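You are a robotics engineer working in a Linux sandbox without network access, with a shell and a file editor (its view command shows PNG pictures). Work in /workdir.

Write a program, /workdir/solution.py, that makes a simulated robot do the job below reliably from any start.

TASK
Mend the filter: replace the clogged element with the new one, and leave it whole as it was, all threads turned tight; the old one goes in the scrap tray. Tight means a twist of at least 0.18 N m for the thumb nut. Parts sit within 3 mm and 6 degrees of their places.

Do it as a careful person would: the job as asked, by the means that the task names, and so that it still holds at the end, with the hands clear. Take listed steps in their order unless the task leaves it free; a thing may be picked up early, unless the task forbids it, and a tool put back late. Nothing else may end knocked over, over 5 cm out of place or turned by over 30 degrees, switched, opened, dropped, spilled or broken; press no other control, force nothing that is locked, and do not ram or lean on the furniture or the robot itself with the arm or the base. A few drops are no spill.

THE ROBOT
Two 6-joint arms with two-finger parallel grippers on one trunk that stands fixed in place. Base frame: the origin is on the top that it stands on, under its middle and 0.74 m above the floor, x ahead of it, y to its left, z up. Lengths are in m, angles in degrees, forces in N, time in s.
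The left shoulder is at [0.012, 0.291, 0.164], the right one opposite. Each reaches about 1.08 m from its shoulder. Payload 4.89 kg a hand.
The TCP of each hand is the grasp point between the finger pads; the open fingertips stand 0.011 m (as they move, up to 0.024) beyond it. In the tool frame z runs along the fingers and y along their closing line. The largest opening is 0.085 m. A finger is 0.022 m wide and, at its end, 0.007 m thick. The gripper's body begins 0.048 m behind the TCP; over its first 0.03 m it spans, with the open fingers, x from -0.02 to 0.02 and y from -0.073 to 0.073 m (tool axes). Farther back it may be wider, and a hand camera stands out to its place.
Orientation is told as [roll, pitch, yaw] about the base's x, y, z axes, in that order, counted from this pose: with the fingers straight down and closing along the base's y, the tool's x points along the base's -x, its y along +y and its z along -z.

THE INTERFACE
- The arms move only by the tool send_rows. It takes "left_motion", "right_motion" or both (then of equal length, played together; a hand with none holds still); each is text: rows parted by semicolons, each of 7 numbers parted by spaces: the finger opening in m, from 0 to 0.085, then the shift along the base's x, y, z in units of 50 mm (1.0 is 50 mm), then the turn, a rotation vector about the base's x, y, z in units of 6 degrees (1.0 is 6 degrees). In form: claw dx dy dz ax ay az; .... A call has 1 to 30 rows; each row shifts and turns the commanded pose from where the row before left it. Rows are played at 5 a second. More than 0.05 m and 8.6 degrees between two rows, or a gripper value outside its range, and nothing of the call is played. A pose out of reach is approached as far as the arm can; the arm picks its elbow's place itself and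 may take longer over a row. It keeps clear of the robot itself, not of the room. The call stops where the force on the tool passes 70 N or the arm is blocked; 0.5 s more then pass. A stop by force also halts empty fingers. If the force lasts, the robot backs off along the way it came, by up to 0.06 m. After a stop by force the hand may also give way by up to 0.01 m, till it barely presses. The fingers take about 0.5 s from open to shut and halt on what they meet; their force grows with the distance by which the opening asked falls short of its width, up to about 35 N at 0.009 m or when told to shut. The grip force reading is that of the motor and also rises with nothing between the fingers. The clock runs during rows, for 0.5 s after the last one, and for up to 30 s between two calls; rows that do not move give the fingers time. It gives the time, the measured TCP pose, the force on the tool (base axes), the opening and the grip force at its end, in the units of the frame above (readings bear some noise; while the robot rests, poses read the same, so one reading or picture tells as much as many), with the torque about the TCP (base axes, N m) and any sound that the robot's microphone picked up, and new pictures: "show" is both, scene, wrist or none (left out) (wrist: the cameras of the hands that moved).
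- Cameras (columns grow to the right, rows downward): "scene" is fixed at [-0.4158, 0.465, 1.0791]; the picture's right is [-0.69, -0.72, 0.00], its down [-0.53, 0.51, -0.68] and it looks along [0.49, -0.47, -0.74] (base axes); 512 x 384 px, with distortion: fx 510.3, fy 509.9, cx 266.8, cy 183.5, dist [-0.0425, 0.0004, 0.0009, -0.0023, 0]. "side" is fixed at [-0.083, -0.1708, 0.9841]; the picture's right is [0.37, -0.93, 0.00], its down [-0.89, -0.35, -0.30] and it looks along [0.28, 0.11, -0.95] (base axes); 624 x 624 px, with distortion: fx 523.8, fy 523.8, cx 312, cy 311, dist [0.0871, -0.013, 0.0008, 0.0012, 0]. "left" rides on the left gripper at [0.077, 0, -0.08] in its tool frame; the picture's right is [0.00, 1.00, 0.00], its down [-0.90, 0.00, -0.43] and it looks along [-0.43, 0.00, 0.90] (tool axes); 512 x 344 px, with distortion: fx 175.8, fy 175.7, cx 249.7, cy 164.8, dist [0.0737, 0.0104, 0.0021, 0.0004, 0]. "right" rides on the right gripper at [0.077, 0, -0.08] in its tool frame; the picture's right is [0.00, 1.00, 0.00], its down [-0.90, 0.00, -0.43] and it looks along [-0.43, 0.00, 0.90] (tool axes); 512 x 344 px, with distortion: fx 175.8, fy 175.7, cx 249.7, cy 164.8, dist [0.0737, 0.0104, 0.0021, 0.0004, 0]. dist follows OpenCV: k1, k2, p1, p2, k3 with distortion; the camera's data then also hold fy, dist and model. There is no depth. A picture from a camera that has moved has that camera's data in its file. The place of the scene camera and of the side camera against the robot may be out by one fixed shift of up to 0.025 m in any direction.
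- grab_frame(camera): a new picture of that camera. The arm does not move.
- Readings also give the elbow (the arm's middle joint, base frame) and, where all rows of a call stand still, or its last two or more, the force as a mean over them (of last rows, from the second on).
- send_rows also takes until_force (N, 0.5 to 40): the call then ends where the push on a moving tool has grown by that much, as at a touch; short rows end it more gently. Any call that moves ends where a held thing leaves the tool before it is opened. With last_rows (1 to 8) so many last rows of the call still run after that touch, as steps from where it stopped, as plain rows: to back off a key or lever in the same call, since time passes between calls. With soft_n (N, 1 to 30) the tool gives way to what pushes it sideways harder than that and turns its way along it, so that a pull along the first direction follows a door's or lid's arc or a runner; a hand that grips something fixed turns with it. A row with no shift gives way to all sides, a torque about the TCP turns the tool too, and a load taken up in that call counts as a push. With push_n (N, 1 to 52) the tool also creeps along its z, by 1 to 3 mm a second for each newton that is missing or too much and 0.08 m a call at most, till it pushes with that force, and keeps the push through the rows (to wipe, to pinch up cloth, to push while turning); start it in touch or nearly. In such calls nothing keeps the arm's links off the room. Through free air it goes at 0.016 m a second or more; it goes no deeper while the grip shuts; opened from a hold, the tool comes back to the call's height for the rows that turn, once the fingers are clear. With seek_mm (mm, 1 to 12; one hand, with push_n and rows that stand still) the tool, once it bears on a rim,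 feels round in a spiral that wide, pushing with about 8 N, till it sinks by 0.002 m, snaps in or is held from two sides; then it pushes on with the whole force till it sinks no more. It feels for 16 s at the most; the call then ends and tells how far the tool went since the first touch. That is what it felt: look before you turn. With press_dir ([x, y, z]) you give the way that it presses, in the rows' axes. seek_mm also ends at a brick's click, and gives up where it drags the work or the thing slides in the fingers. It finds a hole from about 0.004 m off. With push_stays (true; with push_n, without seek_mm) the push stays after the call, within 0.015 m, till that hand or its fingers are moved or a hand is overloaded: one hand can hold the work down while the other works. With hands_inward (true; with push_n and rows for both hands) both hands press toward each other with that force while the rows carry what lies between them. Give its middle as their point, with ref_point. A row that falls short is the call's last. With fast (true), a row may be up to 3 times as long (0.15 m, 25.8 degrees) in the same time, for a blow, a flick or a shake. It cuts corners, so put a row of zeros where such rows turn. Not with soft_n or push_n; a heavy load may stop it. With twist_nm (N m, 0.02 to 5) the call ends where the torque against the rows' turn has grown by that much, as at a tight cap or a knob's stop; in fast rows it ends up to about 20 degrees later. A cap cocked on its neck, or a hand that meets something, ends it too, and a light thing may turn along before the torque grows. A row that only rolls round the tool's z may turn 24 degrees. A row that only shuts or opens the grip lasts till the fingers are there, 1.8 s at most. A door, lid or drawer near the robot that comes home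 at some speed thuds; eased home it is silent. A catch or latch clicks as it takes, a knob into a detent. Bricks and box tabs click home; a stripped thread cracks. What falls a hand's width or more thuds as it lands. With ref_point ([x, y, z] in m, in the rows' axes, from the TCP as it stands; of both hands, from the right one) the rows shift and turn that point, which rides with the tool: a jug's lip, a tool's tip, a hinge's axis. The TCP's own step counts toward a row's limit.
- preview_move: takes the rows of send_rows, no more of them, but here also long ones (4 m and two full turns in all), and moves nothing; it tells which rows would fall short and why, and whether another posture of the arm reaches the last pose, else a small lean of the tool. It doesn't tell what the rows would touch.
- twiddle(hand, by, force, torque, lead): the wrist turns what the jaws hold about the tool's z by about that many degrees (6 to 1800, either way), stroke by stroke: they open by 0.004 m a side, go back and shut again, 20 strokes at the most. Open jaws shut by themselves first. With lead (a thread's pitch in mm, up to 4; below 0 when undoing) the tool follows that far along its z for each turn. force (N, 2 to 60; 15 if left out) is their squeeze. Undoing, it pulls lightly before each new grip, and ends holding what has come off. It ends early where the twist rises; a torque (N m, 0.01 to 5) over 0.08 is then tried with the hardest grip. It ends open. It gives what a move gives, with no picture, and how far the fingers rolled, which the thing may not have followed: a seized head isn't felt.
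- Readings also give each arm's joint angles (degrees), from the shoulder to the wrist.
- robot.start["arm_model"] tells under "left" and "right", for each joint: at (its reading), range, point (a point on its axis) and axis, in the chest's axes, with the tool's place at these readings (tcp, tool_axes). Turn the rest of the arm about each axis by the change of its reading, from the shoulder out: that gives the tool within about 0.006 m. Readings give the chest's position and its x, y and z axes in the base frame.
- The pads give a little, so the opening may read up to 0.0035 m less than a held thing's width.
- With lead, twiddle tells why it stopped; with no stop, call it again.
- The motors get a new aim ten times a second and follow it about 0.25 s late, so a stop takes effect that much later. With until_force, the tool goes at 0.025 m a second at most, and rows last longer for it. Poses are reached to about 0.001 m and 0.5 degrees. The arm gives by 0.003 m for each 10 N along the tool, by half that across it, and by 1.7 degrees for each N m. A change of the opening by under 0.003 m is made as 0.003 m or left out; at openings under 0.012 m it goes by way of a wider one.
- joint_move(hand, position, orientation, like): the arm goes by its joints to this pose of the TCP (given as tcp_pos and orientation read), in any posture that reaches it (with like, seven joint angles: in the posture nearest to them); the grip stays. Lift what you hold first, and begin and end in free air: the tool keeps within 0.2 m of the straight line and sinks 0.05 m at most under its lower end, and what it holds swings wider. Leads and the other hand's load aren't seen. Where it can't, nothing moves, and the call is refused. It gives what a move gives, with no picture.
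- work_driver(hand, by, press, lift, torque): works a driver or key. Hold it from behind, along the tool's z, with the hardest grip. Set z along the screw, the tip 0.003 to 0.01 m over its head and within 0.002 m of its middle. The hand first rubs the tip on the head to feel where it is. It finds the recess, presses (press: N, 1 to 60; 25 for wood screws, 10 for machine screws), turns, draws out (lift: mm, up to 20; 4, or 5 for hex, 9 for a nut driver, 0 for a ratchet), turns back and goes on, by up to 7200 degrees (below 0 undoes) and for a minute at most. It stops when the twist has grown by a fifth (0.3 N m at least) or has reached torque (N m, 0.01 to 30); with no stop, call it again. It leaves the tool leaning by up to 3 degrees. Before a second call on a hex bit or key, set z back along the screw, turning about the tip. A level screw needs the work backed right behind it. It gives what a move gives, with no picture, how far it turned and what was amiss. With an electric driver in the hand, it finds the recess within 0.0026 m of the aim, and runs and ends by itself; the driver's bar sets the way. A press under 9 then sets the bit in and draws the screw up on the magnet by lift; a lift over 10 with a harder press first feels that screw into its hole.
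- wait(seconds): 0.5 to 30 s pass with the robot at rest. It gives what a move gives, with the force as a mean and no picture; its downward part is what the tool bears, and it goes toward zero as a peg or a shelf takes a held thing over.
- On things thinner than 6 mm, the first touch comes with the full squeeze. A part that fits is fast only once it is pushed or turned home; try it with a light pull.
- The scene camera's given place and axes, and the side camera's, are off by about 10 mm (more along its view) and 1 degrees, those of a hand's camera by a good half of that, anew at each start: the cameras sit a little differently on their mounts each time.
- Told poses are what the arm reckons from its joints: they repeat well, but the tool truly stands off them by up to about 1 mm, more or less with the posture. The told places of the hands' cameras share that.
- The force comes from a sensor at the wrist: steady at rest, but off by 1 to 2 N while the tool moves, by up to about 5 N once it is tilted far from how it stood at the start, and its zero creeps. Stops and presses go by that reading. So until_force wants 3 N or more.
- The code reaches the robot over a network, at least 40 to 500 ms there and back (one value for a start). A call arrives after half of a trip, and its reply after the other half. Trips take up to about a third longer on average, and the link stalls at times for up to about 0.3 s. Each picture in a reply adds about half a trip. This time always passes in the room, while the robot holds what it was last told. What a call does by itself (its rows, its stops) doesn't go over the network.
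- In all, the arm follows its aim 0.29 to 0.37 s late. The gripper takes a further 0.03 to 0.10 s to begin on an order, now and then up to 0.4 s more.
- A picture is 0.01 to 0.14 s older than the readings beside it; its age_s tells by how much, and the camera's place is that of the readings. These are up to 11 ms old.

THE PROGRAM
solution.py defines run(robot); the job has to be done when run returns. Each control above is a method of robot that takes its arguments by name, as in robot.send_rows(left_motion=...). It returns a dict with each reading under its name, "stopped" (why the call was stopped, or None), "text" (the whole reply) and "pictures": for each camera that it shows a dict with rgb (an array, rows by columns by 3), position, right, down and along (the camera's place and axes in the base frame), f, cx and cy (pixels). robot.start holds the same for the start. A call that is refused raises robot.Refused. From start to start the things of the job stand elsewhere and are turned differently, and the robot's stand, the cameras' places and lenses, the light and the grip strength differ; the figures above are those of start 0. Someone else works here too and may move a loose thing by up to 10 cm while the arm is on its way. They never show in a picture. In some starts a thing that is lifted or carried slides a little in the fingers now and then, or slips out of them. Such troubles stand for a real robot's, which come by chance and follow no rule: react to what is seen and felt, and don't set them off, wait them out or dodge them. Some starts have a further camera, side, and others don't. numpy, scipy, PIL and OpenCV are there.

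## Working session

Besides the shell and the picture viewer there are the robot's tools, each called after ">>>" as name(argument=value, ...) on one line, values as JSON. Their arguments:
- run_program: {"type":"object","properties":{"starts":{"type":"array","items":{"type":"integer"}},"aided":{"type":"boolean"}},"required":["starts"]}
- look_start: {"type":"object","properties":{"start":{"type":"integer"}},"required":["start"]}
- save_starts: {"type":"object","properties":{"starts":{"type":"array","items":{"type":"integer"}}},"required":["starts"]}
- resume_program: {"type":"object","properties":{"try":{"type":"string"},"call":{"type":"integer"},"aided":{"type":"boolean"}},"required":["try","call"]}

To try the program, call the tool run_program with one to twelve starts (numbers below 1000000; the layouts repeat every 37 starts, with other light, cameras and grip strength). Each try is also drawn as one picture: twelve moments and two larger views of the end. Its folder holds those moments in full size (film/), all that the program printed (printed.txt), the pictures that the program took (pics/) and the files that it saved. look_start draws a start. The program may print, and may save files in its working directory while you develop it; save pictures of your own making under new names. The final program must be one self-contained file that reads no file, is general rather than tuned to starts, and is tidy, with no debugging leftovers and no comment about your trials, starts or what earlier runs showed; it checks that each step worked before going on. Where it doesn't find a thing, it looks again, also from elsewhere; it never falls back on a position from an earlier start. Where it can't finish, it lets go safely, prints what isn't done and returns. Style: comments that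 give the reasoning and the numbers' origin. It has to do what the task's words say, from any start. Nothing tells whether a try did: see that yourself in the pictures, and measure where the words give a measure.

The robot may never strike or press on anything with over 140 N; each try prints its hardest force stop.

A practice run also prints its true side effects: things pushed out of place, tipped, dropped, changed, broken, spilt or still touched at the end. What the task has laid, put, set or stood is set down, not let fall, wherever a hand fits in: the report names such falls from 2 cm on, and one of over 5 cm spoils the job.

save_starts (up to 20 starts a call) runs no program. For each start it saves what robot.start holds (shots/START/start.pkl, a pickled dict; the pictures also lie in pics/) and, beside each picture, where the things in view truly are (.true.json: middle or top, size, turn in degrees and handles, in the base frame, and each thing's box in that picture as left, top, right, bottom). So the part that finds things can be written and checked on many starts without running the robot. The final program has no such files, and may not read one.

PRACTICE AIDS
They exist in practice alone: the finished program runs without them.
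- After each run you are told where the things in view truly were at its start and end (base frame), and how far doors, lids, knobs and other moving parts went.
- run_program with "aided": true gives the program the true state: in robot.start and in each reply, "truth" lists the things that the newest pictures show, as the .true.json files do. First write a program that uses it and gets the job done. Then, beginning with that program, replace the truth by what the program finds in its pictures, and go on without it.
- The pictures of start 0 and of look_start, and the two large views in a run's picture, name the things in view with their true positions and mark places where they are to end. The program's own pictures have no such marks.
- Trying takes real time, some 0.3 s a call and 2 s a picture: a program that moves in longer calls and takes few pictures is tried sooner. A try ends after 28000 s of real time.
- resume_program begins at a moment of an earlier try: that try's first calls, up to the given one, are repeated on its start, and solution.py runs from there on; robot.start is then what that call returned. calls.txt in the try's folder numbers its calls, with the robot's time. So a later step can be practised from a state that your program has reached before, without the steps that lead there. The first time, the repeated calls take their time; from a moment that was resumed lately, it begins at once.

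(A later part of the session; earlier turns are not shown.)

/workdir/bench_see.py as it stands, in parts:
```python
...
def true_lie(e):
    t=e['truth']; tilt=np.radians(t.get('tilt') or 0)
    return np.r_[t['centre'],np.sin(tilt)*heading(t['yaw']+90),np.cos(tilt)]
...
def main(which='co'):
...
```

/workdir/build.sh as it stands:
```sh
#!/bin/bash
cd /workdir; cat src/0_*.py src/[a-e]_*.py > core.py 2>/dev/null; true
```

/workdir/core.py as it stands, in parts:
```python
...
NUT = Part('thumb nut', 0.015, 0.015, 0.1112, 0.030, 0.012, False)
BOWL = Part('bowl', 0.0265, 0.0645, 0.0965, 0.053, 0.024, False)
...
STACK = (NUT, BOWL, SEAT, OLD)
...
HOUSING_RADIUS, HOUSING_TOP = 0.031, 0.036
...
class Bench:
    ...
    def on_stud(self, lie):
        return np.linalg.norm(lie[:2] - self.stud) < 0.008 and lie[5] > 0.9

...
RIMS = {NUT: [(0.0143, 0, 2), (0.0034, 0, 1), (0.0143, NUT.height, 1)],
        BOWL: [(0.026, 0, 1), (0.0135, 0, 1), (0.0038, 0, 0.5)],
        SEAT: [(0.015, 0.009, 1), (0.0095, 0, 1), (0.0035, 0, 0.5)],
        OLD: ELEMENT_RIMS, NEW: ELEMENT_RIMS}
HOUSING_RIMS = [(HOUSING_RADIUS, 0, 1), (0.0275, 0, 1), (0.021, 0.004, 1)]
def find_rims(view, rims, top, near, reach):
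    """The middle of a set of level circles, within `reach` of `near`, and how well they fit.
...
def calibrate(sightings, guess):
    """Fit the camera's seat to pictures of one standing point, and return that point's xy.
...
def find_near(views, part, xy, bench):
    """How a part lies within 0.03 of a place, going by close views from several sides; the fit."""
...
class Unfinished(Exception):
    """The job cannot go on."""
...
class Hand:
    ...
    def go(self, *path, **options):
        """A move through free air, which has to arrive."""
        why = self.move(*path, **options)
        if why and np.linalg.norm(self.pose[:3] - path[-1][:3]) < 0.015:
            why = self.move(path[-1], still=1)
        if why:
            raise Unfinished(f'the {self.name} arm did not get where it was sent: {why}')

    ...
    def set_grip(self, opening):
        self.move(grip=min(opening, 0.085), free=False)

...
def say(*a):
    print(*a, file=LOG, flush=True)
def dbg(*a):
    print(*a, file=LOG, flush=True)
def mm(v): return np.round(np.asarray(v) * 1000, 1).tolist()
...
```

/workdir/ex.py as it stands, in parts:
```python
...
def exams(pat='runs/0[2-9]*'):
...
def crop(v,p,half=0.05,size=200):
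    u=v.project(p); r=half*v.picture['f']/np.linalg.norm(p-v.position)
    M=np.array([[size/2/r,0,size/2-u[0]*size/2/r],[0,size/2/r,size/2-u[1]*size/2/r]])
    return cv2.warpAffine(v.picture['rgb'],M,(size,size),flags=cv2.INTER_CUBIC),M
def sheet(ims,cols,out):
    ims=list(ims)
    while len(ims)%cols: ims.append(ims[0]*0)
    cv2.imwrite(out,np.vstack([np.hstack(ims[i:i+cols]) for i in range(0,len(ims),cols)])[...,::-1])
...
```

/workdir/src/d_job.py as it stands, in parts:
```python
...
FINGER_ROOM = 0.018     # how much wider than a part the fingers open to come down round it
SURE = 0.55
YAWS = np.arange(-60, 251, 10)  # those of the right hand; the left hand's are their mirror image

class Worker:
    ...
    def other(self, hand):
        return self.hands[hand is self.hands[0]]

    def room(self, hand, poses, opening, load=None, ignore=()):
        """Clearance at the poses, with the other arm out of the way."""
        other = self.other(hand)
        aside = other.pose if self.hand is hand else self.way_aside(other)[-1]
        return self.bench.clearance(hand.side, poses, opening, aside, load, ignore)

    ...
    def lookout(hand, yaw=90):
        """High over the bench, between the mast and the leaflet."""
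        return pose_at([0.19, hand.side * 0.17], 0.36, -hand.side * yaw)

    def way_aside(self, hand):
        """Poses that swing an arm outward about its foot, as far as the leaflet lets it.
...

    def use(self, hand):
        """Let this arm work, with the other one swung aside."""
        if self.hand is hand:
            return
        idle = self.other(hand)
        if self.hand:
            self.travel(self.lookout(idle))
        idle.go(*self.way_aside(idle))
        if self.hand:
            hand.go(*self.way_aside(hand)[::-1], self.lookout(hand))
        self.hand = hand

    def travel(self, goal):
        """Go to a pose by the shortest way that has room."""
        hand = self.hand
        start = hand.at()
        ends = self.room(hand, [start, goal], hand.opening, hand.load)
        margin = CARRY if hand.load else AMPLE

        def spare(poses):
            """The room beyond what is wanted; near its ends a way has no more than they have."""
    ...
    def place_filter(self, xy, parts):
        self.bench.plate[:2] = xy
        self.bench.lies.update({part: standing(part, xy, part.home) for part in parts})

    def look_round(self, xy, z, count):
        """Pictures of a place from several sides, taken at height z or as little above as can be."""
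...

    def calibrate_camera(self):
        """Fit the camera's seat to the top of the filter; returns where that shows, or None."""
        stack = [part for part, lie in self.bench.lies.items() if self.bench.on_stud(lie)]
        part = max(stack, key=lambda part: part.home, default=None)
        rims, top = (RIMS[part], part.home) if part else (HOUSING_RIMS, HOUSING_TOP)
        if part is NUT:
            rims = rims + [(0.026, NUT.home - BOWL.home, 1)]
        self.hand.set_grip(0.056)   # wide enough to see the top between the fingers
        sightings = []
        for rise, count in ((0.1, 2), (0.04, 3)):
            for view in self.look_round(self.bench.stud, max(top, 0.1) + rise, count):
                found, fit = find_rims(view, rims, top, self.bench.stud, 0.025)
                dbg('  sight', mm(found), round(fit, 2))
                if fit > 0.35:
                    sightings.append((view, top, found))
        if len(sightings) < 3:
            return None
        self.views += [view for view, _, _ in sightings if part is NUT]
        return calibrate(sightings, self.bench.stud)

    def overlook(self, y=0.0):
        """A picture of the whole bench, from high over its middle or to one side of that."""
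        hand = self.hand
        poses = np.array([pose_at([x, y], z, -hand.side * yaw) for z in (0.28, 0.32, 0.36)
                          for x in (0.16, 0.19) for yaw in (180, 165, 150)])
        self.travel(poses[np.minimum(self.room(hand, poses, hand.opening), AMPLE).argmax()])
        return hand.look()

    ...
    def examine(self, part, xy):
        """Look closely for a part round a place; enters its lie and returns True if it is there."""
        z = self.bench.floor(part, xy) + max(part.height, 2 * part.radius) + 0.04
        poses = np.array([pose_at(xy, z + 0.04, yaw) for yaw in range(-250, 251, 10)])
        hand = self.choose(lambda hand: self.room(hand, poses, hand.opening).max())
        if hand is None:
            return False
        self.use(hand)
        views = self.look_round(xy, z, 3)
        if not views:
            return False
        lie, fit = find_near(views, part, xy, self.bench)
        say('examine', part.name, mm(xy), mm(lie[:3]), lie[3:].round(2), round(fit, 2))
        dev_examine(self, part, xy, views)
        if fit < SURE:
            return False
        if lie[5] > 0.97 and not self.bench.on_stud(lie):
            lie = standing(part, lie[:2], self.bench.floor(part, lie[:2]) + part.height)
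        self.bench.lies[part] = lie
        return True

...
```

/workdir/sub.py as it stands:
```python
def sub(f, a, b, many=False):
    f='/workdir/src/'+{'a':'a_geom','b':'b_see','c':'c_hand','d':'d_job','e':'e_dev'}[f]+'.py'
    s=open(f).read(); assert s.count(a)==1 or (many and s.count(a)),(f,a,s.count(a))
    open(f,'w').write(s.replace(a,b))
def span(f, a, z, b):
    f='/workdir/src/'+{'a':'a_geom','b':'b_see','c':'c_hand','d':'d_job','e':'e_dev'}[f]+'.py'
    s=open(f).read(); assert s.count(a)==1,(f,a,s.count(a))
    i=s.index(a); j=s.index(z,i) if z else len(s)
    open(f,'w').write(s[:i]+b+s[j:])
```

```bash
cd /workdir; sed -n 371,730p src/d_job.py; cat src/e_dev.py; cat f_drop.py; cat f_data.py; cat rs.sh
```

```text
        clear = min(part.bite + 0.006, hand.aim[2] - pose[2]) if not pose[4] else 0.03
        hand.go(lifted(pose, clear))
        if hand.lower(pose, force=6):
            raise Mishap(f'the fingers met something on the way down to the {part.name}')
        # The seat may be caught by its flange or by its narrower top.
        least = min(load.width, part.width)
        hand.set_grip(least - 0.008)
        if not least - 0.004 < hand.opening < load.width + 0.003:
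            hand.set_grip(max(load.width, hand.opening) + FINGER_ROOM)
            raise Mishap(f'the fingers did not find the {part.name}')
        hand.load = Load(part, hand.opening, load.lie)
        del self.bench.lies[part]

    def lift(self):
        """Lift the load clear of the bench or of the stud."""
        hand, part = self.hand, self.hand.load.part
        if np.linalg.norm(hand.pose[:2] - self.bench.stud) > 0.008 or hand.pitch:
            hand.go(lifted(hand.at(), CARRY), step=0.01, still=1)
            return
        z = max(hand.aim[2], grip_height(part, STUD_TOP + CARRY + part.height))
        if hand.move(hand.at(self.bench.stud, z), step=0.005, until_force=15, still=1):
            self.release()
            raise Mishap(f'the {part.name} does not come off the stud')

    def plan_right(self, part):
        """Ways to take a part and stand it up, the best first, as (hand, hold, load, place)."""
        lie = self.bench.lies[part]
        ways, places = [], {}
        for pose, load, cost in holds(part, lie, lie[2] - rest_height(part, lie[3:])):
            for hand in self.hands:
                if YAWS[0] <= -hand.side * pose[5] <= YAWS[-1]:
                    room = self.room_down(hand, pose[None], load)[0]
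                    if room > SCANT:    # each mm of room is worth 3 degrees
                        extra = 5 * (hand is not self.hand) - 3000 * min(room, 0.012)
                        ways.append((cost + extra, hand, pose, load))
        for _, hand, pose, load in sorted(ways, key=lambda way: way[0]):
            kind = hand, *load.way_up()[::2]
            if places.get(kind, True) is not None:  # where one such load has no place, none has
                places[kind] = self.free_spot(hand, load)
            if places[kind] is not None:
                yield hand, pose, load, places[kind]

    def set_right(self, part):
        """Take a part that lies over, or in a tight place, aslant and stand it in the open.

        The wrist turns it by a right angle at most; one that is upside down needs this twice.
        """
        for hand, pose, load, place in itertools.islice(self.plan_right(part), 10):
            self.use(hand)
            say('set right', part.name, hand.name, mm(pose[:3]), pose[3:].round(), load.width, np.round(load.way_up()[:2]), mm(place[:3]), place[3:].round())
            if hand.reaches(lifted(pose, LOOK_OVER), pose, lifted(place, LOOK_OVER), place):
                hand.set_grip(load.width + FINGER_ROOM)
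                self.travel(lifted(pose, LOOK_OVER))
                self.grasp(pose, load)
                self.lift()
                self.travel(lifted(place, CARRY))
                self.set_down(place)
                return self.find(part, self.bench.lies[part][:2])
        raise Unfinished(f'neither arm can get at the {part.name}')

    def fetch(self, part, room_at_goal):
        """Take a part by its top, from wherever it is, with an arm that has room for it."""
        self.review()
        first = self.hand if part in (OLD, NEW) else self.main
        for _ in range(4):
            if self.bench.lies[part][5] > 0.97:
                rooms = {hand: self.take_pose(hand, part)[1] for hand in self.hands}
                hand = (self.choose(lambda hand: min(rooms[hand], room_at_goal(hand)), first)
                        or self.choose(rooms.get))
                if hand:
                    break
            self.set_right(part)
        else:
            raise Unfinished(f'the {part.name} cannot be stood upright')
        self.use(hand)
        if not hand.camera.calibrated:
            xy = self.calibrate_camera()
            say('calibrated', hand.name, xy is not None and mm(xy - self.bench.stud), mm(hand.camera.mount[:3]))
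        hand.set_grip(part.width + FINGER_ROOM)
        lie = self.bench.lies[part]
        if part is NUT and self.bench.on_stud(lie):
            self.unscrew(top_of(NUT, lie))
        else:
            if not self.bench.on_stud(lie):
                self.sight(part)
            pose, _ = self.take_pose(hand, part)
            pose[2] = grip_height(part, top_of(part, lie))
            if self.bench.on_stud(lie):
                self.travel(lifted(pose, LOOK_OVER))
            else:
                pose[5] = hand.aim[5]
            self.grasp(pose, Load.by_top(part))
        self.lift()
        dev_event(self, 'lifted', part)

    # ----- putting -----

    def release(self):
        """Let go of the load, which is then taken to stand there, and go straight up."""
        hand, load = self.hand, self.hand.load
        xy = (hand.pose[:3] + tool_axes(hand.pose) @ load.lie[:3])[:2]
        top = self.bench.floor(load.part, xy) + load.part.height
        self.bench.lies[load.part], hand.load = standing(load.part, xy, top), None
        hand.set_grip(max(load.width, load.part.width) + FINGER_ROOM)
        hand.go(lifted(hand.at(), LOOK_OVER), step=0.015, still=1)

    def set_down(self, pose):
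        """Lower the load to this pose, and let go only once it is felt to stand."""
        hand, part = self.hand, self.hand.load.part
        dev_event(self, 'above', part)
        touched = hand.lower(lifted(pose, -0.008))
        say('stand', part.name, touched, mm(hand.pose[2] - pose[2]))
        # It may have slid in the fingers, but not by more than they had of it.
        if not touched or hand.pose[2] - pose[2] > part.bite + 0.002:
            self.bare &= np.linalg.norm(GRID - pose[:2], axis=-1) > 0.04
            raise Mishap(f'the {part.name} was not felt to stand')
        self.release()

    def lay_aside(self):
        pose = self.free_spot(self.hand, self.hand.load)
        if pose is None:
            raise Unfinished(f'there is no free place for the {self.hand.load.part.name}')
        self.travel(lifted(pose, CARRY))
        self.set_down(pose)

    def put_on_stud(self, top):
        """Lower the load over the stud until its top is down at this height."""
        hand, part, stud = self.hand, self.hand.load.part, self.bench.stud
        pose, room = self.stud_pose(hand, part)
        if room < SCANT:
            raise Mishap(f'the {hand.name} arm has no room at the filter')
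        self.travel(pose_at(stud, grip_height(part, STUD_TOP + CARRY + part.height), pose[5]))
        dev_event(self, 'over stud', part)
        z = grip_height(part, top)
        hand.lower(hand.at(stud, z - 0.005))
        say('on stud', part.name, mm(hand.pose[2] - z), mm(hand.pose[:2] - stud))
        if hand.pose[2] > z + HOME:     # it bears on the stud's tip or on a rim
            hand.move(still=5, free=False, push_n=6, seek_mm=4)
            say('sought', part.name, mm(hand.pose[2] - z), mm(hand.pose[:2] - stud))
        if hand.pose[2] > z + HOME:     # it is on the stud, but caught on a step
            hand.move(*[hand.at(stud + off) for off in ring(0.0015, 8)] * 2, hand.at(stud),
                      free=False, push_n=4)
            say('wiggled', part.name, mm(hand.pose[2] - z), mm(hand.pose[:2] - stud))
        if hand.pose[2] > z + HOME:
            raise Mishap(f'the {part.name} does not go home')

    # ----- the nut -----

    def stroke_ends(self):
        """The yaws between which the fingers can turn the nut: (lower, higher)."""
        yaws = np.sort(-self.hand.side * np.arange(50, 231, 5))
        poses = [pose_at(self.bench.stud, grip_height(NUT, NUT.home), yaw) for yaw in yaws]
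        room = self.room(self.hand, poses, NUT.width + 0.01, ignore=['filter'])
        runs, _ = ndimage.label(room > min(0.012, 0.4 * room.max()))
        if not runs.any():
            raise Unfinished('there is no room to turn the nut')
        yaws = yaws[runs == np.bincount(runs[runs > 0]).argmax()]
        middle = (yaws[0] + yaws[-1]) / 2
        return max(yaws[0], middle - 72), min(yaws[-1], middle + 72)

    def feel_top(self):
        """Touch the nut's top with the nearly shut fingers; returns the TCP's height there."""
        hand, z = self.hand, NUT.home + tip_reach(0.012)
        hand.set_grip(0.012)
        self.travel(pose_at(self.bench.stud, z + 0.012, np.mean(self.stroke_ends())))
        touched = hand.lower(hand.at(self.bench.stud, z - 0.004))
        felt = hand.pose[2]
        hand.go(hand.at(z=z + 0.012))
        if not touched:
            raise Unfinished('the nut is not felt on the filter')
        say('top', mm(felt - z))
        return felt

    def regrip(self, z, yaw):
        """Let go of the nut, swing back to this yaw and take it again."""
        hand = self.hand
        load, hand.load = hand.load, None
        hand.set_grip(NUT.width + 0.01)
        hand.go(pose_at(self.bench.stud, z, yaw), turn=24)
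        hand.load = load
        hand.set_grip(NUT.width - 0.012)

    def stroke(self, z, yaw, **options):
        """Turn the held nut to this yaw. The nut draws the hand toward the stud's true axis."""
        hand, start = self.hand, self.hand.pose[:2]
        why = hand.move(pose_at(self.bench.stud, z, yaw), turn=24, free=False, **options)
        self.bench.plate[:2] += 0.3 * ((start + hand.pose[:2]) / 2 - self.bench.stud)
        return why

    def nut_is_free(self):
        """Pull by 3.5 mm, which is some 10 N if the thread holds, and see if the hand rises."""
        hand = self.hand
        z, before = hand.aim[2], hand.pose[2]
        hand.move(hand.at(z=z + 0.0035), still=1, free=False)
        if hand.pose[2] - before > 0.0018 and hand.force[2] > -3:
            return True
        hand.move(hand.at(z=z), free=False)
        return False

    def unscrew(self, top):
        """Take the nut, whose top is at this height, and turn it until it is off its thread."""
        low, high = self.stroke_ends()
        home, z = grip_height(NUT, NUT.home), grip_height(NUT, top)
        self.hand.set_grip(NUT.width + 0.01)
        self.travel(pose_at(self.bench.stud, z + 0.022, low))
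        self.grasp(pose_at(self.bench.stud, z, low), Load.by_top(NUT))
        for _ in range(int(12 * 360 / (high - low))):
            z = min(z + (high - low) / 360 * THREAD, home + 0.011)
            self.stroke(z, high)
            # The stud reaches some 6 mm up into the nut.
            if z > home + 0.005 and self.nut_is_free():
                say('free after', round((z - home) / THREAD, 2), mm(self.bench.stud))
                return
            self.regrip(z, low)
        raise Unfinished('the nut does not come off')

    def tighten(self, z, yaw):
        """Turn on in small steps; returns whether the nut then holds 1.5 times the twist asked."""
        hand = self.hand
        self.regrip(z, yaw)
        idle, most = hand.twist, 0
        for step in range(1, 13):
            hand.move(hand.at(yaw=yaw - 3 * step), free=False)
            most = max(most, hand.twist - idle)
            if most > 0.4:      # near what the pads can pass on
                break
        say('tighten', 3 * step, round(most, 2), round(idle, 2))
        return most > 1.5 * TIGHT

    def screw_down(self):
        """Run the nut down from the start of its thread, pressing lightly, and tighten it."""
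        hand, (low, high) = self.hand, self.stroke_ends()
        home, z = grip_height(NUT, NUT.home), self.hand.pose[2]
        for _ in range(int(12 * 360 / (high - low))):
            z = max(home, z - (hand.aim[5] - low) / 360 * THREAD)
            if self.stroke(z - 0.0005, low, twist_nm=0.12) and self.tighten(z, high):
                return
            self.regrip(z, high)
        raise Mishap('the nut does not get tight')

    # ----- the steps -----

    def take_off(self, part):
        self.fetch(part, lambda hand: AMPLE)
        self.lay_aside()
        self.sight(part)

    def is_scrapped(self):
        """Whether the old element is down inside the tray."""
        lie = self.bench.lies[OLD]
        return self.bench.in_tray(lie, 0.01) and lie[2] < TRAY_FLOOR + OLD.height / 2 + 0.005

    def scrap(self, part):
        if self.is_scrapped():
            return
        self.fetch(part, lambda hand: self.tray_pose(hand)[1])
        for _ in range(3):
            pose, room = self.tray_pose(self.hand)
            if room < SCANT:
                raise Mishap(f'the {self.hand.name} arm has no room at the tray')
            self.travel(lifted(pose, TRAY_RIM - TRAY_FLOOR + CARRY))
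            if not self.follow_tray(self.hand.look()):
                break
        self.set_down(pose)
        self.sight(part)
        self.follow_tray(self.hand.look())
        if not self.is_scrapped():
            raise Mishap(f'the {part.name} is not in the tray')

    def fit(self, part):
        self.fetch(part, lambda hand: self.stud_pose(hand, part)[1])
        if part is NUT:
            self.put_on_stud(NUT.home + 0.007)      # where its thread starts
            self.screw_down()
        else:
            self.put_on_stud(part.home)
        self.release()
        # If anything in the stack were missing or askew, the nut would stand at another height.
        if part is NUT and abs(self.feel_top() - self.whole) > HOME:
            raise Mishap('the nut does not sit as it did')

    def recover(self, part):
        """Get the hand empty and clear, and find out where the part is."""
        hand = self.hand
        if hand.load:   # a fresh hold mends a part that has slid or tilted in the fingers
            self.lift()
            self.lay_aside()
        else:
            hand.go(lifted(hand.at(), LOOK_OVER), step=0.015, still=5)
        self.find(part, self.bench.lies.get(part, hand.pose)[:2])

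    def persist(self, step, part):
        """Do a step, and take it up again from wherever a mishap leaves its part."""
        trouble = None
        for _ in range(6):
            try:
                if trouble:
                    self.recover(part)
                return step(part)
            except Mishap as mishap:
                trouble = mishap
                print(f'Trying again: {mishap}.')
                say('MISHAP', mishap)
        raise Unfinished(trouble)

    def prepare(self):
        """Find everything, and measure the filter while it is still whole."""
        self.survey()
        self.main = self.choose_main()
        self.use(self.main)
        stud = self.calibrate_camera()
        if stud is None:
            raise Unfinished('the top of the filter cannot be made out')
        say('calibrated', self.main.name, mm(stud), mm(self.main.camera.mount[:3]))
        self.place_filter(stud, STACK)
        own = [view for view in self.views if view.camera is self.main.camera]
        self.bench.card = find_card(own)[0]
        self.bench.plate[2] = find_filter(own, self.bench.card)[0][2]
        self.whole = self.feel_top()

    def leave(self):
        """Put down whatever is held, and take the hand up and away."""
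        hand = self.hand
        if hand and hand.load:
            with contextlib.suppress(Unfinished, Mishap):
                self.lift()
                self.lay_aside()
        if hand and hand.load:
            with contextlib.suppress(Unfinished, Mishap):
                hand.lower(hand.at(z=0.01))
                self.release()
        if hand:
            hand.move(lifted(hand.at(), 0.02), still=1)
            self.travel(self.lookout(hand))


def run(robot):
    job = Job(robot)
    steps = [('take off', job.take_off, part) for part in (NUT, BOWL, SEAT)]
    steps += [('scrap', job.scrap, OLD)]
    steps += [('fit', job.fit, part) for part in (NEW, SEAT, BOWL, NUT)]
    try:
        job.prepare()
        while steps:
            job.persist(*steps[0][1:])
            del steps[0]
        print('Done: the filter is whole, its nut is tight and the old element is in the tray.')
    except (Unfinished, robot.Refused) as why:
        left = ', '.join(f'{verb} the {part.name}' for verb, _, part in steps)
        print(f'Stopped: {why}. Not done: {left}.')
    finally:
        with contextlib.suppress(Unfinished, Mishap, robot.Refused):
            job.leave()
        dev_save()


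LOG = open('log.txt', 'w')
def say(*a):
    print(*a, file=LOG, flush=True)
def dbg(*a):
    print(*a, file=LOG, flush=True)
def mm(v): return np.round(np.asarray(v) * 1000, 1).tolist()
NAMES = {'thumb nut': NUT, 'filter bowl': BOWL, 'spring seat': SEAT, 'new element': NEW, 'clogged element': OLD}
def dev_truth(reply):
    for t in reply.get('truth', []):
        if t['name'] in NAMES:
            dbg('        true', t['name'], t.get('centre'), t.get('yaw'), t.get('tilt'))
def dev_move(h, rd, goal, options):
    ex = [l[:150] for l in rd['text'].split('\n') if not l.startswith(('t:', 'left_', 'right_', 'chest', 'head pan', 'left joints', 'right joints'))]
    dbg('   ', h.name[0], rd['t'], mm(h.pose[:3]), h.pose[3:].round(1).tolist(), 'err', mm((h.pose - goal)[:3]), 'F', h.force.tolist(), 'Tz', rd[h.name + '_torque'][2], 'op', h.opening, options or '', *ex)
    if rd['stopped'] and not ('until_force' in options or 'twist_nm' in options or 'seek_mm' in options) or 'heard' in rd['text']:
        print('   !', rd['t'], mm(h.pose[:3]), *ex)

import pickle, copy
SHOTS = []
def dev_view(view, reply):
    view.truth = reply.get('truth')
def dev_examine(job, part, xy, views, kind='close'):
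    b = job.bench
    SHOTS.append(dict(kind=kind, part=part.name, xy=xy.copy(), bare=job.bare, card=b.card, tray=b.tray, plate=b.plate.copy(), lies={p.name: l.copy() for p, l in b.lies.items()},
                      views=[dict(picture=v.picture, mount=v.camera.mount.copy(), grey=v.camera.grey, clear=v.clear, truth=v.truth) for v in views]))
import os
FAULTS = None   # set by a test build
def dev_event(job, what, part):
    if not FAULTS:
        return
    fault = FAULTS.pop((what, part.name), None)
    if not fault:
        return
    hand = job.hand
    say('FAULT', what, part.name, fault); print('FAULT', what, part.name, fault)
    if fault[0] == 'aside':
        hand.go(hand.at(hand.aim[:2] + fault[1]), still=1)
    if fault[0] == 'tilt':
        here = hand.at()
        poses = [pose_at(here[:2], here[2] + up, yaw, fault[1]) for up in (0.0, 0.01, 0.02, 0.03, 0.05) for yaw in -hand.side * np.arange(60, 241, 20)]
        room = np.minimum(job.room(hand, poses, hand.opening, hand.load), 0.012)
        job.travel(poses[room.argmax()])
    hand.robot.send_rows(**{hand.name + '_motion': f'{min(hand.opening + 0.008, 0.085)} 0 0 0 0 0 0;' * 4 + f'{min(hand.opening + 0.008, 0.085)} 0 0 0 0 0 0'})
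    hand.set_grip(hand.grip)
def dev_save():
    pickle.dump(SHOTS, open('shots.pkl', 'wb'))

_r = np.random.default_rng(int(os.getcwd().split('start')[-1]))
FAULTS = {}
for _p in _r.permutation(5)[:4]:
    _p = (NUT, BOWL, SEAT, OLD, NEW)[_p]
    _k = _r.integers(3)
    _off = _r.uniform(0.012, 0.06) * heading(_r.uniform(-130, 130))
    if _k == 0:
        FAULTS['over stud' if _p is not OLD else 'lifted', _p.name] = ('aside', _off.round(3))
    elif _k == 1 or _p is NEW:
        FAULTS['lifted', _p.name] = ('tilt', 55) if _p is NEW else ('aside', _off.round(3))
    else:
        FAULTS['above' if _p is not OLD else 'lifted', _p.name] = ('tilt', 60) if _p is not OLD else ('aside', _off.round(3))

SURE = 0.2
def _find(self, part, xy):
    self.bench.lies.pop(part, None)
    truth = None
    for y in (0, 0.14, -0.14):
        view = self.overlook(y)
        dev_examine(self, part, xy, [view], 'over')
        truth = next((t for t in view.truth if NAMES.get(t['name']) is part), truth)
        if truth and (y or _r.random() < 0.5):
            break
    say('TRUTH', truth and (truth['centre'], truth.get('yaw'), truth.get('tilt')))
    if not truth or not self.examine(part, np.array(truth['centre'][:2]) + _r.normal(0, 0.005, 2)):
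        raise Unfinished('lost')
Worker.find = _find
#!/bin/bash
# recovery summary
for d in /workdir/runs/$1*; do echo "== $(basename $d)"; grep -h "^TRUTH\|^FAULT\|^MISHAP\|^examine\|^search\|^set right\|^review\|^wiggled\|^tray True" $d/log.txt | cut -c1-170; tail -1 $d/printed.txt | cut -c1-140; done
```

```bash
cd /workdir; cat ex.py; cat bench_see.py; cat sub.py; cat t6.py; ls runs | tr '\n' ' '
```

```text
import pickle,glob
from core import *
PARTS={p.name:p for p in (NUT,BOWL,SEAT,OLD,NEW)}
TN={v.name:k for k,v in NAMES.items()}
def exams(pat='runs/0[2-9]*'):
    for d in sorted(glob.glob(pat)):
        try: S=pickle.load(open(d+'/shots.pkl','rb'))
        except Exception: continue
        for k,s in enumerate(S):
            if 'views' not in s: continue
            vs=[]; truth=None
            for v in s['views']:
                c=Camera(); c.mount=v['mount']; c.grey=v['grey']; w=View(c,v['picture']); w.clear=v['clear']; vs.append(w)
                for t in v['truth'] or []:
                    if t['name']==TN[s['part']]: truth=t
            b=Bench(); b.card,b.tray,b.plate=s['card'],s['tray'],s['plate']; b.lies={PARTS[n]:l for n,l in s['lies'].items()}
            yield dict(kind=s.get('kind','close'),bare=s.get('bare'),id=d[5:8]+'_'+d.split('start')[1]+'_%d'%k,part=PARTS[s['part']],xy=s['xy'],views=vs,bench=b,truth=truth)
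def crop(v,p,half=0.05,size=200):
    u=v.project(p); r=half*v.picture['f']/np.linalg.norm(p-v.position)
    M=np.array([[size/2/r,0,size/2-u[0]*size/2/r],[0,size/2/r,size/2-u[1]*size/2/r]])
    return cv2.warpAffine(v.picture['rgb'],M,(size,size),flags=cv2.INTER_CUBIC),M
def sheet(ims,cols,out):
    ims=list(ims)
    while len(ims)%cols: ims.append(ims[0]*0)
    cv2.imwrite(out,np.vstack([np.hstack(ims[i:i+cols]) for i in range(0,len(ims),cols)])[...,::-1])
if __name__=='__main__':
    ims=[]
    for e in exams('runs/028*'):
        t=e['truth']; 
        print(e['id'],e['part'].name,mm(e['xy']),t and (t['centre'],t.get('yaw'),t.get('tilt')))
import os; os.environ['OMP_NUM_THREADS']=os.environ['OPENBLAS_NUM_THREADS']='1'
from ex import *
import core,sys,multiprocessing as mp
cv2.setNumThreads(1)
PAT=os.environ.get('PAT','runs/0[2-9][0-9]*')
ES=[e for e in exams(PAT) if e['truth']]
def true_lie(e):
    t=e['truth']; tilt=np.radians(t.get('tilt') or 0)
    return np.r_[t['centre'],np.sin(tilt)*heading(t['yaw']+90),np.cos(tilt)]
def wrong(e,lie):
    T=true_lie(e); d=np.linalg.norm(lie[:3]-T[:3])*1000
    a=np.degrees(np.arccos(np.clip([lie[5],T[5]],-1,1)))
    if e['part'].reversible: a=np.minimum(a,180-a)
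    da=abs(a[0]-a[1])
    if abs(T[5])<0.7: da=max(da,np.degrees(np.arccos(min(1,abs(unit(lie[3:5])@unit(T[3:5]))))))
    return d,da
def close(i):
    e=ES[i]; out=[]; T=true_lie(e); b=e['bench']
    lie,fit=find_near(e['views'],e['part'],e['xy'],b)
    there=np.linalg.norm(T[:2]-e['xy'])
    if there<0.03: out.append(('T',e['id'],e['part'].name,fit,*wrong(e,lie),e['truth'].get('tilt')))
    elif there>0.065: out.append(('F',e['id'],e['part'].name,fit,0,0,mm(lie[:3])))
    if np.linalg.norm(e['xy']-b.stud)<0.09 or i%3==0:
      for p in PARTS.values():
        if p is not e['part'] and not (p in b.lies and np.linalg.norm(b.lies[p][:2]-e['xy'])<0.1):
            old=dict(b.lies); b.lies.pop(p,None); b.lies[e['part']]=T
            lie,fit=find_near(e['views'],p,e['xy'],b); b.lies=old
            out.append(('F',e['id'],p.name,fit,0,0,mm(lie[:3])))
    return out
def over(i):
    e=ES[i]; T=true_lie(e); ref=[]; fits=[]
    for k in range(3):
        lie,fit=find_part(e['views'][0],e['part'],e['bench'],ref)
        if lie is None: break
        fits.append(round(float(fit),2))
        if np.linalg.norm(lie[:2]-T[:2])<0.025: return (e['id'],e['part'].name,k,fits,e['truth'].get('tilt'))
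        ref.append(lie[:2])
    return (e['id'],e['part'].name,9,fits,e['truth'].get('tilt'),e['truth']['centre'])
def main(which='co'):
  with mp.Pool() as P:
    if 'c' in which:
      R=sum(P.map(close,[i for i,e in enumerate(ES) if e['kind']=='close'],1),[])
      for p in PARTS:
        t=sorted(r[3] for r in R if r[0]=='T' and r[2]==p); f=sorted([r for r in R if r[0]=='F' and r[2]==p],key=lambda r:-r[3])
        print(p,len(t),'true',np.round(t[:4],2),'med',round(np.median(t),2),'| false',len(f),[(r[1],round(float(r[3]),2),r[6]) for r in f[:2]])
      print('  bad',[(r[1],r[2][:5],round(float(r[3]),2),round(r[4]),round(r[5]),r[6]) for r in R if r[0]=='T' and (r[4]>4 or r[5]>10)])
    if 'o' in which:
      R=P.map(over,[i for i,e in enumerate(ES) if e['kind']=='over'],1)
      for p in PARTS:
        r=[x for x in R if x[1]==p]
        if r: print(p,len(r),'first',sum(x[2]==0 for x in r),'true',sorted(x[3][-1] for x in r if x[2]<9)[:3],[x[:1]+x[2:] for x in r if x[2]])
if __name__=='__main__': main(*sys.argv[1:])
def sub(f, a, b, many=False):
    f='/workdir/src/'+{'a':'a_geom','b':'b_see','c':'c_hand','d':'d_job','e':'e_dev'}[f]+'.py'
    s=open(f).read(); assert s.count(a)==1 or (many and s.count(a)),(f,a,s.count(a))
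    open(f,'w').write(s.replace(a,b))
def span(f, a, z, b):
    f='/workdir/src/'+{'a':'a_geom','b':'b_see','c':'c_hand','d':'d_job','e':'e_dev'}[f]+'.py'
    s=open(f).read(); assert s.count(a)==1,(f,a,s.count(a))
    i=s.index(a); j=s.index(z,i) if z else len(s)
    open(f,'w').write(s[:i]+b+s[j:])
from ex import *
import time,sys
class R:
    start=pickle.load(open(sorted(glob.glob('shots/*/start.pkl'))[0],'rb'))
def job_of(e):
    j=Job(R); j.bench=e['bench']; j.bare=np.ones(GRID.shape[:2],bool); return j
if __name__=='__main__':
  E={e['id']:e for e in exams('runs/028*')}
  for k,ax in [('028_2_1',-UP),('028_4_0',-UP),('028_5_0',[0.93,-0.34,-0.12]),('028_5_3',[0.95,-0.31,0]),('028_5_4',[-0.86,0.5,0]),('028_8_3',-UP),('028_9_0',-UP)]:
    e=E[k]; j=job_of(e); j.bench.lies[e['part']]=np.r_[e['truth']['centre'],ax]
    t=time.time(); print(k,e['part'].name,e['truth']['centre'])
    for hand,pose,load,place in itertools.islice(j.plan_right(e["part"]),1):
        print('   ',hand.name,mm(pose[:3]),pose[4:].round(),load.width,np.round(load.way_up()[:2]),mm(place[:3]),place[4:].round(),round(time.time()-t,1))
003_start1 004_start0 005_start0 006_start0 007_start0 008_start0 009_start0 010_start0 011_start3 011_start6 012_start0 013_start0 014_start0 015_start0 016_start37 016_start38 016_start39 016_start40 016_start41 016_start42 016_start43 016_start44 016_start45 016_start46 016_start47 016_start48 017_start49 017_start50 017_start51 017_start52 017_start54 017_start55 017_start57 017_start59 017_start60 017_start62 017_start63 017_start68 018_start74 018_start77 019_start74 019_start77 020_start77 021_start111 021_start112 021_start113 021_start114 021_start115 021_start116 021_start117 021_start118 021_start119 021_start120 021_start121 021_start122 022_start113 023_start113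 024_start113 025_start113 026_start113 026_start123 026_start124 026_start125 026_start126 026_start127 026_start128 026_start129 026_start130 026_start131 026_start132 026_start133 027_start1 027_start113 027_start115 027_start127 027_start131 027_start6 028_start2 028_start4 028_start5 028_start7 028_start8 028_start9 029_start11 029_start12 029_start2 029_start4 029_start5 029_start7 029_start8 029_start9 
```

```bash
cd /workdir; python3 - <<'E'
from sub import *
span('d','    def use(self, hand):','    def travel(self, goal):','''    def use(self, hand):
        """Let this arm work, with the other one swung aside and its own camera calibrated."""
        if self.hand is hand:
            return
        idle = self.other(hand)
        if self.hand:
            self.travel(self.lookout(idle))
        idle.go(*self.way_aside(idle))
        if self.hand:
            hand.go(*self.way_aside(hand)[::-1], self.lookout(hand))
        self.hand = hand
        if not hand.camera.calibrated:
            self.calibrate_camera()

''')
span('d','    def calibrate_camera(self):','    def overlook(','''    def calibrate_camera(self):
        """Fit the camera's seat to the top of the filter; the first time, the filter's place too."""
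        stack = [part for part, lie in self.bench.lies.items() if self.bench.on_stud(lie)]
        part = max(stack, key=lambda part: part.home, default=None)
        rims, top = (RIMS[part], part.home) if part else (HOUSING_RIMS, HOUSING_TOP)
        if part is NUT:
            rims = rims + [(0.026, NUT.home - BOWL.home, 1)]
        sightings = []
        for rise, count in ((0.1, 2), (0.04, 3)):
            for view in self.look_round(self.bench.stud, max(top, 0.1) + rise, count):
                found, fit = find_rims(view, rims, top, self.bench.stud, 0.025)
                dbg('  sight', mm(found), round(fit, 2))
                if fit > 0.35:
                    sightings.append((view, top, found))
        if len(sightings) < 3:
            return
        xy = calibrate(sightings, self.bench.stud)
        say('calibrated', self.hand.name, mm(xy), mm(xy - self.bench.stud), mm(self.hand.camera.mount[:3]))
        if not self.other(self.hand).camera.calibrated:
            self.place_filter(xy, stack)
            self.views += [view for view, _, _ in sightings]

''')
sub('d','''        hand = self.hand
        yaws = sorted(''','''        hand = self.hand
        hand.set_grip(PEEP)
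        yaws = sorted(''')
sub('d','''SURE = 0.55
''','''PEEP = 0.056        # the opening at which the camera sees any part between the fingers
SURE = 0.55
''')
sub('d','''        if not hand.camera.calibrated:
            xy = self.calibrate_camera()
            say('calibrated', hand.name, xy is not None and mm(xy - self.bench.stud), mm(hand.camera.mount[:3]))
''','')
sub('d','''        stud = self.calibrate_camera()
        if stud is None:
            raise Unfinished('the top of the filter cannot be made out')
        say('calibrated', self.main.name, mm(stud), mm(self.main.camera.mount[:3]))
        self.place_filter(stud, STACK)
''','''        if not self.main.camera.calibrated:
            raise Unfinished('the top of the filter cannot be made out')
''')
sub('d','self.room(hand, poses, hand.opening).max())','self.room(hand, poses, PEEP).max())')
E
./build.sh
cat > t8.py <<'E'
from ex import *
import sys
from bench_see import true_lie
ims=[]
for e in exams(sys.argv[1] if len(sys.argv)>1 else 'runs/02[89]*'):
    if e['kind']!='close' or e['part'] is not NUT or not e['truth']: continue
    T=true_lie(e)
    if np.linalg.norm(T[:2]-e['xy'])>0.03: continue
    lie,fit=find_near(e['views'],NUT,e['xy'],e['bench'])
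    print(e['id'],round(fit,2),mm(lie[:3]-T[:3]),lie[3:].round(2),e['truth'].get('tilt'))
    for v in e['views']:
        im,M=crop(v,T[:3],0.035,200)
        ims.append(im)
sheet(ims,6,'v/a.png')
E
python3 t8.py
```

```text
028_7_1 0.37 [-0.1, 0.2, -1.2] [-0.03  0.1   0.99] 0
029_2_19 0.58 [-0.3, 0.6, -1.3] [ 0.05  0.06 -1.  ] 180
029_2_22 0.35 [0.2, -1.9, -10.4] [-0.   -0.01 -1.  ] 90
029_2_24 0.27 [-3.1, -5.0, -3.3] [ 0.01 -0.01  1.  ] 0
029_4_2 0.29 [15.1, 11.4, 5.6] [-0.8  -0.5   0.32] 0
029_4_5 0.44 [-23.5, -7.4, 14.4] [ 0.84  0.05 -0.54] 0
029_7_1 0.4 [0.4, -0.1, -0.3] [-0.04  0.1   0.99] 0
029_8_19 0.37 [0.5, -0.8, -1.7] [-0.12  0.02  0.99] 0
```

View /workdir/v/a.png

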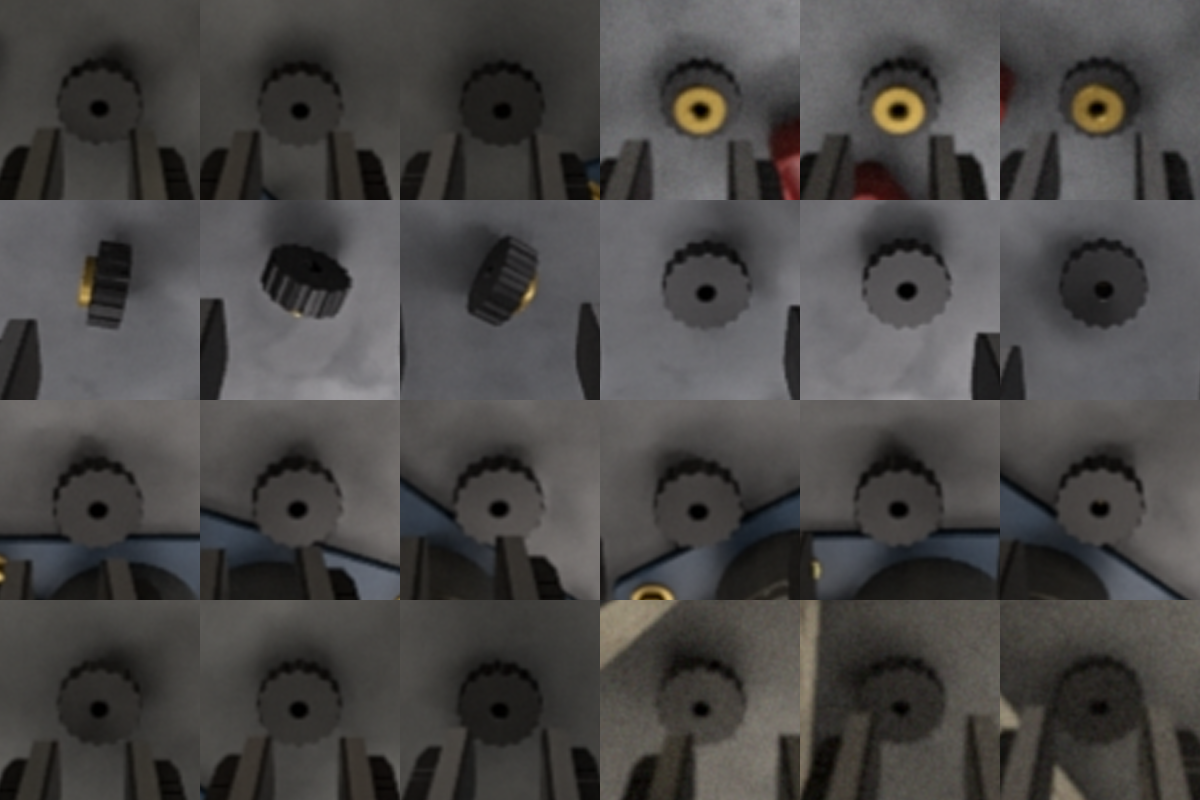

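```bash
cd /workdir; grep -l "other arm" runs/02[89]*/log.txt runs/02[89]*/printed.txt; grep -h -B3 "other arm" runs/02[89]*/log.txt | cut -c1-330 | head -20; grep -h "other arm" runs/02[89]*/calls.txt | cut -c1-300 | head
```

```text
runs/029_start11/log.txt
    r 514.1 [100.7, 145.3, 63.5] [0.1, -0.5, 140.1] err [0.4, -0.2, 0.1] F [0.3, 0.6, -1.1] Tz 0.02 op 0.0389 
FAULT lifted new element ('tilt', 55)
  travel [14.8, 12.5] 1.6 2 [[100.5, 145.4, 63.4], [100.5, 145.4, 63.4]]
    r 517.3 [100.0, 145.8, 63.8] [0.0, 50.4, 66.8] err [-0.5, 0.4, 0.4] F [1.5, -0.9, -2.0] Tz -0.09 op 0.0389  right hand out of reach, approached as far as the arm can: row 12 (row 12: the arm would meet the other arm; short by 0.0 m and 8.0 degrees)
    r 520.5 [100.0, 145.8, 63.7] [0.0, 50.4, 66.8] err [-0.3, 0.2, 0.1] F [1.6, -0.9, -1.8] Tz -0.11 op 0.0319 
MISHAP the new element has left the fingers
    r 521.5 [100.1, 145.8, 64.7] [0.0, 50.4, 66.8] err [-0.2, 0.2, -48.9] F [1.0, -0.9, -1.5] Tz -0.05 op 0.0319  right hand out of reach, approached as far as the arm can: row 1 (row 1: the arm would meet the other arm; short by 0.011 m and 1.0 degrees)
    r 522.5 [100.1, 145.8, 64.7] [0.0, 50.4, 66.8] err [0.0, 0.0, -20.0] F [1.1, -1.0, -1.3] Tz -0.06 op 0.0319  right hand out of reach, approached as far as the arm can: row 1 (row 1: the arm would meet the other arm; short by 0.02 m and 5.0 degrees)
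```

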